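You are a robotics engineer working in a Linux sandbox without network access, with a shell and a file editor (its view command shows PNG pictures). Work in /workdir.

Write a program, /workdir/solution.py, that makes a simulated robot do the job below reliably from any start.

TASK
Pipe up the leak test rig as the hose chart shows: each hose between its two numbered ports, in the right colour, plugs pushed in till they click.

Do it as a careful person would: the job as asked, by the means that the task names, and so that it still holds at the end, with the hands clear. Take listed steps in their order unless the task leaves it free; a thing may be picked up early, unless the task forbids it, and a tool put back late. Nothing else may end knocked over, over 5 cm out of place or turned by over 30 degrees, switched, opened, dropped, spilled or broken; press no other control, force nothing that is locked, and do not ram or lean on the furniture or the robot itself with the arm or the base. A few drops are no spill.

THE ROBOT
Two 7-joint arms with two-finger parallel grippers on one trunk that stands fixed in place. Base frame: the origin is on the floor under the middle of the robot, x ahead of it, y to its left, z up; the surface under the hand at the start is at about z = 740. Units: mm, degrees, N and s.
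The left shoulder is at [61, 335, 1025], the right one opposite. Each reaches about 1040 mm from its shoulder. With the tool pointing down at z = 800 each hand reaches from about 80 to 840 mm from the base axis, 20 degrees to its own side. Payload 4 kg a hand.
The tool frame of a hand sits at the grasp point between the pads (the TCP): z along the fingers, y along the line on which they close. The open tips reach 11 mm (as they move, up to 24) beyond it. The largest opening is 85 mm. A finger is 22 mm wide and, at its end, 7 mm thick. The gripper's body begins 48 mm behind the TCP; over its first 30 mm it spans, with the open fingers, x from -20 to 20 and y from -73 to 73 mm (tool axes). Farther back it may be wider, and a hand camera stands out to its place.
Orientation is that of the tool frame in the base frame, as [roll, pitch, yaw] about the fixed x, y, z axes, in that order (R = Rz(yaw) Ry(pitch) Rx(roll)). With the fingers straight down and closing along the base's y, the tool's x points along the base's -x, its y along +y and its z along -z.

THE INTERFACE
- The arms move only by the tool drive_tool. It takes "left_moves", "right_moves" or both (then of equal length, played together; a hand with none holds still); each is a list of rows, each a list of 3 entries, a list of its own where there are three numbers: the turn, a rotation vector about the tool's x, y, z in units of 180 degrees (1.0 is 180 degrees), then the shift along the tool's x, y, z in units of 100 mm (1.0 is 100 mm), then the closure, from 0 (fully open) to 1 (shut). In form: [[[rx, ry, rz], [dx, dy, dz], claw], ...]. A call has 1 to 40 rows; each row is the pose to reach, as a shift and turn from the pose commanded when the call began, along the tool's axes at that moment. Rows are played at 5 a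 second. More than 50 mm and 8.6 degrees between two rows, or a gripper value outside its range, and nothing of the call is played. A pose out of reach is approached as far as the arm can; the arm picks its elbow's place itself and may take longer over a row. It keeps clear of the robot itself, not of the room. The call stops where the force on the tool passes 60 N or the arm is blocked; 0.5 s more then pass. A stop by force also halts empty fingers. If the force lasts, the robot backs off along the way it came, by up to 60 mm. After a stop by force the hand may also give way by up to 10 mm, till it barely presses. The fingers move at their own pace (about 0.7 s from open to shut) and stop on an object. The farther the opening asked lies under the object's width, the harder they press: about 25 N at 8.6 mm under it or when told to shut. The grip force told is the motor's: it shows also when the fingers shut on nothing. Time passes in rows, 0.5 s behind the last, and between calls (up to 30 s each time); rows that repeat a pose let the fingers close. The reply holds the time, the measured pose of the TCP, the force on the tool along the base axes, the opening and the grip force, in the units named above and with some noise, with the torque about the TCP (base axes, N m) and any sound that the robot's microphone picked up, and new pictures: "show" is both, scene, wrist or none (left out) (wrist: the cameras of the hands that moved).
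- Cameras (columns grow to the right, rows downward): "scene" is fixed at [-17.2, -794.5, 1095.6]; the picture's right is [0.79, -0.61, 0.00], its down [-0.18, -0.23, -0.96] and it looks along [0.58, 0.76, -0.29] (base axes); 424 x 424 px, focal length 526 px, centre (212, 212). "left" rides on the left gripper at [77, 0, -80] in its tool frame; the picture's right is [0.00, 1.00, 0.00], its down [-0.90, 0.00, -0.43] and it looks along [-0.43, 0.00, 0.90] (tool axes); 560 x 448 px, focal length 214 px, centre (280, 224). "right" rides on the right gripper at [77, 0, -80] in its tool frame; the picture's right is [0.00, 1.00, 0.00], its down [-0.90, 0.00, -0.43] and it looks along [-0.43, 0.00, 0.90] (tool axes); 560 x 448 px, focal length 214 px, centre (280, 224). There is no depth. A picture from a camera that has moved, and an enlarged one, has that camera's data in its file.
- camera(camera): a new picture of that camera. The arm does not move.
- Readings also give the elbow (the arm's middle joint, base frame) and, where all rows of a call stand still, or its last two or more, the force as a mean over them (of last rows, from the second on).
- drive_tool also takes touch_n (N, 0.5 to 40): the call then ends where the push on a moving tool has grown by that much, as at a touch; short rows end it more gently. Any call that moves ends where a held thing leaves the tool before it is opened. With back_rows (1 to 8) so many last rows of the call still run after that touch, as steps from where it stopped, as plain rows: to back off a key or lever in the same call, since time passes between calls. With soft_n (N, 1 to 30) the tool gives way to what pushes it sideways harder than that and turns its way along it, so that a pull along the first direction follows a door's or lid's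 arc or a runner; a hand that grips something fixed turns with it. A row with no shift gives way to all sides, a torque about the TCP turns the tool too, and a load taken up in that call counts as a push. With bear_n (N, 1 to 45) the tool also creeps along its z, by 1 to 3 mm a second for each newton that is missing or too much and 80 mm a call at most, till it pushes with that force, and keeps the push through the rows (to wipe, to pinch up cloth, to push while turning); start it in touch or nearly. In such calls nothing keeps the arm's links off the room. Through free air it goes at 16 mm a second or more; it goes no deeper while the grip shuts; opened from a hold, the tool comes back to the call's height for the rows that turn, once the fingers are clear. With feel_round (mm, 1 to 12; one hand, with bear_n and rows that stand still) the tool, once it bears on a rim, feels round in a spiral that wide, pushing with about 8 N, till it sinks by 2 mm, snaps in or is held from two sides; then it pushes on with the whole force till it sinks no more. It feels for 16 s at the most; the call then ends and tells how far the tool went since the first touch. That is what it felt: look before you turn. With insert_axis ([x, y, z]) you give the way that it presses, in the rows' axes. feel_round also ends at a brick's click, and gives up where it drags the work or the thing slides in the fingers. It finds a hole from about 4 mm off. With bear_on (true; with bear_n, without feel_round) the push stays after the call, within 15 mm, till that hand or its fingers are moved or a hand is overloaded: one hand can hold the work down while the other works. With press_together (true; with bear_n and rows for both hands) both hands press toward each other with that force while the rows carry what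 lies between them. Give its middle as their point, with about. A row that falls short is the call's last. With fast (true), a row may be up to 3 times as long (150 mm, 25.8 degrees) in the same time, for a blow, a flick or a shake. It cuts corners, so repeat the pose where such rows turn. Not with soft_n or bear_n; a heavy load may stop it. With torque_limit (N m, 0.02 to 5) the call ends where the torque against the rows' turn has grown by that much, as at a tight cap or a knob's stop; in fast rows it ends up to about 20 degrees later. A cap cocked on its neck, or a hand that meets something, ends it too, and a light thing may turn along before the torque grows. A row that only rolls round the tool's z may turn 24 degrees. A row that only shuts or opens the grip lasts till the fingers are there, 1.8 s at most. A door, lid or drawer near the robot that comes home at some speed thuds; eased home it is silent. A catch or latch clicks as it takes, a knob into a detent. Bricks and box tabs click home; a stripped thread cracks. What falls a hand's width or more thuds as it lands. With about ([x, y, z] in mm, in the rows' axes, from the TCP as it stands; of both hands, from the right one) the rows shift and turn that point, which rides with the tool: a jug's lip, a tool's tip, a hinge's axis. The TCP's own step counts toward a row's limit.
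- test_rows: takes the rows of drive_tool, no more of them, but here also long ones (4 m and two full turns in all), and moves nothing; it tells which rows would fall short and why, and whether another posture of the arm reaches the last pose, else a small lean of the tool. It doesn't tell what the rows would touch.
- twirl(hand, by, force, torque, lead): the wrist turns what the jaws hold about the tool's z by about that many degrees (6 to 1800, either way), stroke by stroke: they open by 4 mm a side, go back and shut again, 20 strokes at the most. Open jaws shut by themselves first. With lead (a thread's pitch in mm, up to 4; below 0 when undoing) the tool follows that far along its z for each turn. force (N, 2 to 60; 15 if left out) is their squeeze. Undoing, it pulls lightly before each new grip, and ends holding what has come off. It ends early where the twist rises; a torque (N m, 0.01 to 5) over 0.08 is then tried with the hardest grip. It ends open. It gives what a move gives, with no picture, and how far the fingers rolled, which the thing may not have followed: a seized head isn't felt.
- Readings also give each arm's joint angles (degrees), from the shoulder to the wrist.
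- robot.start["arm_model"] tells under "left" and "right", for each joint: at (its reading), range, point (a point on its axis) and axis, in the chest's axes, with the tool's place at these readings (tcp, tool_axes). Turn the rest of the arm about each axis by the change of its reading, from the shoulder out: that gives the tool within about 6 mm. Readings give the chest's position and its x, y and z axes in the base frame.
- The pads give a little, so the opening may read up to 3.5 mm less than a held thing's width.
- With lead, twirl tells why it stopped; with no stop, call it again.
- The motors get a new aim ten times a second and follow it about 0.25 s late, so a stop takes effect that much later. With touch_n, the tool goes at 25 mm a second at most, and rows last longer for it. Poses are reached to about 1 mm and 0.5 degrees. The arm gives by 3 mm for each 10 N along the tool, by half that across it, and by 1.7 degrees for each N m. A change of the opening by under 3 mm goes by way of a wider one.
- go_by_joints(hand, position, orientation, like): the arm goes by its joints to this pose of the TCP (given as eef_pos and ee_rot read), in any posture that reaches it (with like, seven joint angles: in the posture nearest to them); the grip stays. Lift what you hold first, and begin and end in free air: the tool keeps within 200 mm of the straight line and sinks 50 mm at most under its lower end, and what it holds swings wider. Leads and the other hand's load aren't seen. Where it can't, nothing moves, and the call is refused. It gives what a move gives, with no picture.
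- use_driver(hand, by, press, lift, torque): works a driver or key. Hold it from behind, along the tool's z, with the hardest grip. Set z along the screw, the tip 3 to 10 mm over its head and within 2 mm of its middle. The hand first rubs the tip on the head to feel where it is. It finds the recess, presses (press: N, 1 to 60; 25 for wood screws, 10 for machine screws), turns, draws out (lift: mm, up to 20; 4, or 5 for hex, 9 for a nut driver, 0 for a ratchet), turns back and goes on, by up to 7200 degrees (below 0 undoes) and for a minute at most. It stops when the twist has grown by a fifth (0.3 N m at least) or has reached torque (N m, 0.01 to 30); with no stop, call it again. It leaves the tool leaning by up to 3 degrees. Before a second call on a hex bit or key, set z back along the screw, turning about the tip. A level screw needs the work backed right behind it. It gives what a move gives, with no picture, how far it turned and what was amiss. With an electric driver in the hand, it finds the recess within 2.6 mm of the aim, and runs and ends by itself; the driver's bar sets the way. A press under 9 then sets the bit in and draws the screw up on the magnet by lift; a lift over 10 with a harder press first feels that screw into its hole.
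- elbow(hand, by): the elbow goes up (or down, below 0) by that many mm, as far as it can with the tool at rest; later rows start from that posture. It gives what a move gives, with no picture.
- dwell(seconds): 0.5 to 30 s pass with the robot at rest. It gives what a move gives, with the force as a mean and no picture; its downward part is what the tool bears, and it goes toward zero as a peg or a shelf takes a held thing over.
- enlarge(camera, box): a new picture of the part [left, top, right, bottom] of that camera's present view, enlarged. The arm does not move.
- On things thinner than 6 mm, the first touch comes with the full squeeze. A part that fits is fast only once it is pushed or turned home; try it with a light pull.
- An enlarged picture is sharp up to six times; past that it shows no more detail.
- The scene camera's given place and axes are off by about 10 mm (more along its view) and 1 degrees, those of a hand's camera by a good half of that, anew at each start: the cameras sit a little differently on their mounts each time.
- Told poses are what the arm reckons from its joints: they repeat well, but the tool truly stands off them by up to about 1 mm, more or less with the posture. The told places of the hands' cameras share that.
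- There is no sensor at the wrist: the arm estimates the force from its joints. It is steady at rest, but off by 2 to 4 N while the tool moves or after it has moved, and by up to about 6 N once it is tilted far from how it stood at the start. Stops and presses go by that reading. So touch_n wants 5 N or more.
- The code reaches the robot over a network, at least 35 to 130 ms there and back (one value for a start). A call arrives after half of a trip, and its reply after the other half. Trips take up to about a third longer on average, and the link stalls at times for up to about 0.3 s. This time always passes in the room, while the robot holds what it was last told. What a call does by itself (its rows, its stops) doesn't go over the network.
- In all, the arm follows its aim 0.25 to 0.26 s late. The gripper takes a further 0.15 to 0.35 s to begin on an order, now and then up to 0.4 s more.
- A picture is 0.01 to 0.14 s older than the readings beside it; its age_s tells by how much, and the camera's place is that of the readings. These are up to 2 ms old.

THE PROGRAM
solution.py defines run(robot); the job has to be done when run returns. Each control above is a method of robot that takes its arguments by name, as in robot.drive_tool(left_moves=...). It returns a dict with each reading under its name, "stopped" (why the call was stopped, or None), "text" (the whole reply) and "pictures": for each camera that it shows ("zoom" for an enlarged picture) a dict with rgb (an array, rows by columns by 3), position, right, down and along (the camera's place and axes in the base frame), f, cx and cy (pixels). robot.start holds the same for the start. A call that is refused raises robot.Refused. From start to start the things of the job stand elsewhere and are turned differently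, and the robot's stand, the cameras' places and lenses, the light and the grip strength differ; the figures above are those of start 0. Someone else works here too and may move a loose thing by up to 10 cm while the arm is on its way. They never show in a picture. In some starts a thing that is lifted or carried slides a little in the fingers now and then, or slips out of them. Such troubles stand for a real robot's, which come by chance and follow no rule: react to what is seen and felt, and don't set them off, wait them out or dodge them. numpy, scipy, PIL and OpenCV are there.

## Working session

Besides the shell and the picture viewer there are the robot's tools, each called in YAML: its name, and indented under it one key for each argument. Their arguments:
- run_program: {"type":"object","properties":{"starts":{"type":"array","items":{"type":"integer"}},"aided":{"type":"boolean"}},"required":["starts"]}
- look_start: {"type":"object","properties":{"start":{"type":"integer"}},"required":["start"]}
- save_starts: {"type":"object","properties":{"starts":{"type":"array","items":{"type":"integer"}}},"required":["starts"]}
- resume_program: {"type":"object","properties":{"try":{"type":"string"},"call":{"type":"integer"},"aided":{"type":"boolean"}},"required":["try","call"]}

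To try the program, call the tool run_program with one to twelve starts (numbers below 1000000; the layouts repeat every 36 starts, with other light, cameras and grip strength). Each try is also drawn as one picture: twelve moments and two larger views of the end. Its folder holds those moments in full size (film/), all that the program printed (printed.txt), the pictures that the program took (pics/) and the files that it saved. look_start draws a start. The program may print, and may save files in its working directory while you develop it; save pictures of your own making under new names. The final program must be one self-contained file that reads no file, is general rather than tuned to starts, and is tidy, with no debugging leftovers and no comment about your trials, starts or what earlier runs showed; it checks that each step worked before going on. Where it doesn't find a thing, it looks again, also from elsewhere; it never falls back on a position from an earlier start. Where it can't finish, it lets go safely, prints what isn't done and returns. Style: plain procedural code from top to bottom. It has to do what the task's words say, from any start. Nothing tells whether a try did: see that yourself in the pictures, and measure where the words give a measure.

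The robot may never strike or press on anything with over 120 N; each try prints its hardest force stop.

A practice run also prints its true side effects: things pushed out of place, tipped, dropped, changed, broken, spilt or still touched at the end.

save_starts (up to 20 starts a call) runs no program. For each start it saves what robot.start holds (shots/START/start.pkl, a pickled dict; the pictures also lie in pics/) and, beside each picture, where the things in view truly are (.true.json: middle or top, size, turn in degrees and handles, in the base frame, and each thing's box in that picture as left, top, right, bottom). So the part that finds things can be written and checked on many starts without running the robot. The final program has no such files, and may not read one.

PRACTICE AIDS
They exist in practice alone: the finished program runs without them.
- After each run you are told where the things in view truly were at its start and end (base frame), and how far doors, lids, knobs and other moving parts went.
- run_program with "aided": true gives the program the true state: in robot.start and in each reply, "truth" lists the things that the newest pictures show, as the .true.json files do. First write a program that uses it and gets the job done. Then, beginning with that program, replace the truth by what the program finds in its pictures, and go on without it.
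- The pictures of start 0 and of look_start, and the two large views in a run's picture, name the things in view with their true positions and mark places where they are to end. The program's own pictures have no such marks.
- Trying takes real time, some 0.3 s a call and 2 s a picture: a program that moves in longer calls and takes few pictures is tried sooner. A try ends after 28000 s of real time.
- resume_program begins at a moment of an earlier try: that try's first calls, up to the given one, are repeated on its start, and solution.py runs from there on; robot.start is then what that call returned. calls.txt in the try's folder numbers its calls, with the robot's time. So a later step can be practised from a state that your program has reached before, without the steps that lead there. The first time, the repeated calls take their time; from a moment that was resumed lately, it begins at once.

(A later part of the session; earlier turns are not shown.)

View /workdir/v/m.png

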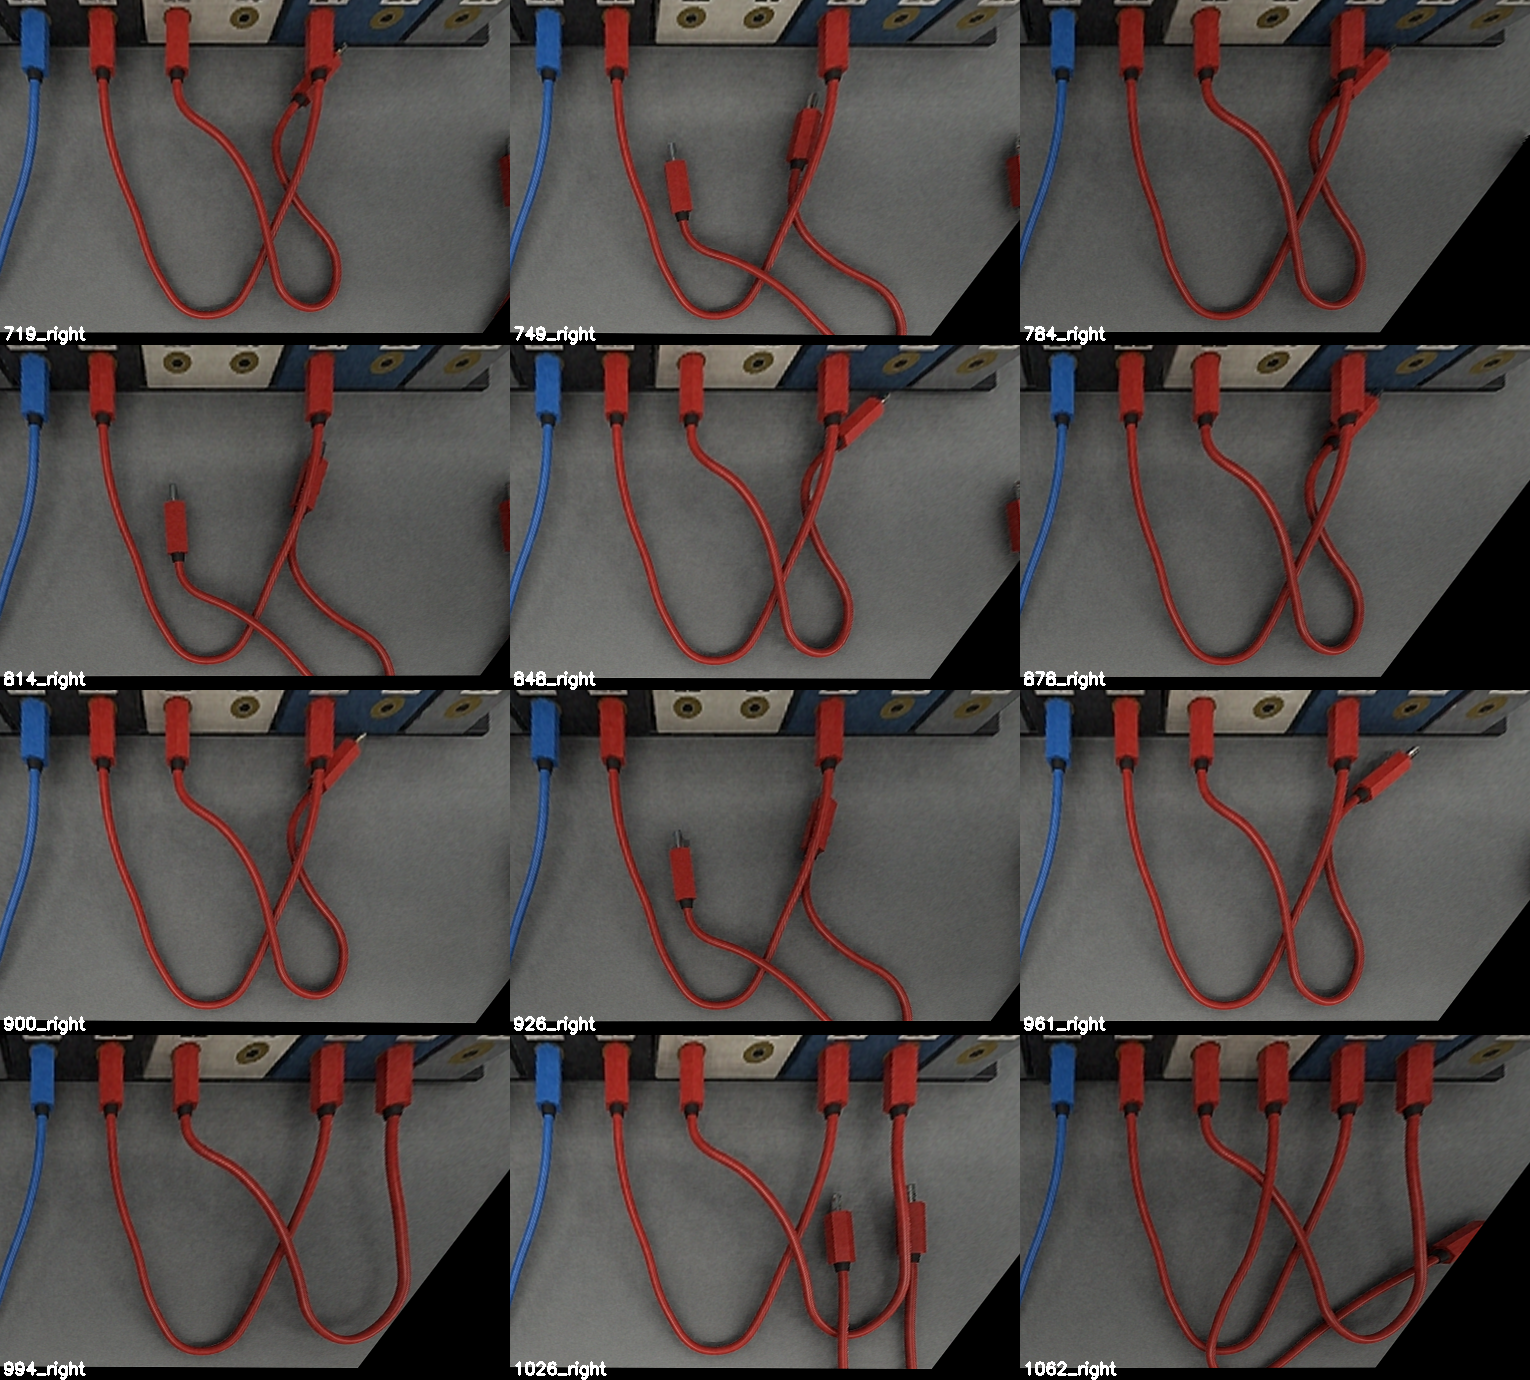

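```bash
cd /workdir && head -8 runs/042_start493978/calls.txt | cut -c1-300; echo ...; sed -n 720,750p runs/042_start493978/calls.txt | cut -c1-220; echo; grep -il -E "thud|slip|left the tool|leaves|dropp" runs/0{39,40,41,42}_*/calls.txt | wc -l; echo; cat runs/0{39,40,41,42}_*/printed.txt | sed -E 's/[0-9]+/N/g' | sort | uniq -c | sort -rn; echo; for d in runs/0{39,40,41,42}_*; do md5sum < $d/solution.py; done | sort | uniq -c
```

```text
1 2.9 s drive_tool
2 3.0 s camera
3 3.1 s camera
4 5.0 s drive_tool
5 5.1 s camera
6 5.2 s camera
7 6.5 s drive_tool
8 6.6 s camera
...
720 978.2 s drive_tool
721 979.6 s drive_tool
722 982.2 s drive_tool
723 984.2 s drive_tool
724 984.3 s camera
725 984.5 s camera
726 985.9 s drive_tool
727 986.0 s camera
728 986.1 s camera
729 987.6 s drive_tool
730 987.7 s camera
731 987.8 s camera
732 989.7 s drive_tool
733 989.8 s camera
734 989.9 s camera
735 991.4 s drive_tool
736 991.5 s camera
737 991.6 s camera
738 993.1 s drive_tool
739 993.2 s camera
740 993.3 s camera
741 1000.0 s drive_tool
742 1000.1 s test_rows
743 1001.7 s drive_tool
744 1003.1 s drive_tool
745 1003.2 s camera
746 1005.9 s drive_tool
747 1007.1 s drive_tool
748 1010.1 s drive_tool
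749 1011.4 s drive_tool
750 1012.9 s drive_tool

0

     48 All hoses are plugged in as the chart shows.
      6 No click at port N; the plug will be gripped afresh.
      4 A red hose was not gripped; looking again.
      2 A yellow hose was not carried all the way; looking again.
      1 A blue hose was not gripped; looking again.

     48 713284d34ea64c7cee6cc19beffc82a3  -
```

```bash
cd /workdir && python3 -m py_compile solution.py && grep -n -E "^(import|from) " solution.py; grep -n -i -E "open\(|imread|imwrite|pickle|truth|aided|debug|TODO|trial|earlier run|start [0-9]|np\.load|np\.save" solution.py; grep -n "print(" solution.py; python3 -m pyflakes solution.py 2>/dev/null | head
```

```text
2:import contextlib
3:import itertools
5:import cv2
6:import numpy as np
7:from scipy import ndimage
8:from scipy.optimize import least_squares
9:from scipy.spatial import cKDTree
10:from scipy.spatial.transform import Rotation
1414:def lay_open(robot, scene, hose, plug):
1478:               or lay_open(robot, scene, hose, plug)
1103:    print("A %s hose was not %s; looking again." % (grasp["colour"], "carried all the way" if gripped else "gripped"))
1283:        print("No click at port %d; the plug will be gripped afresh." % (port + 1))
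1576:        print("All hoses are plugged in as the chart shows.")
1581:        print("Not done:", reason)
```

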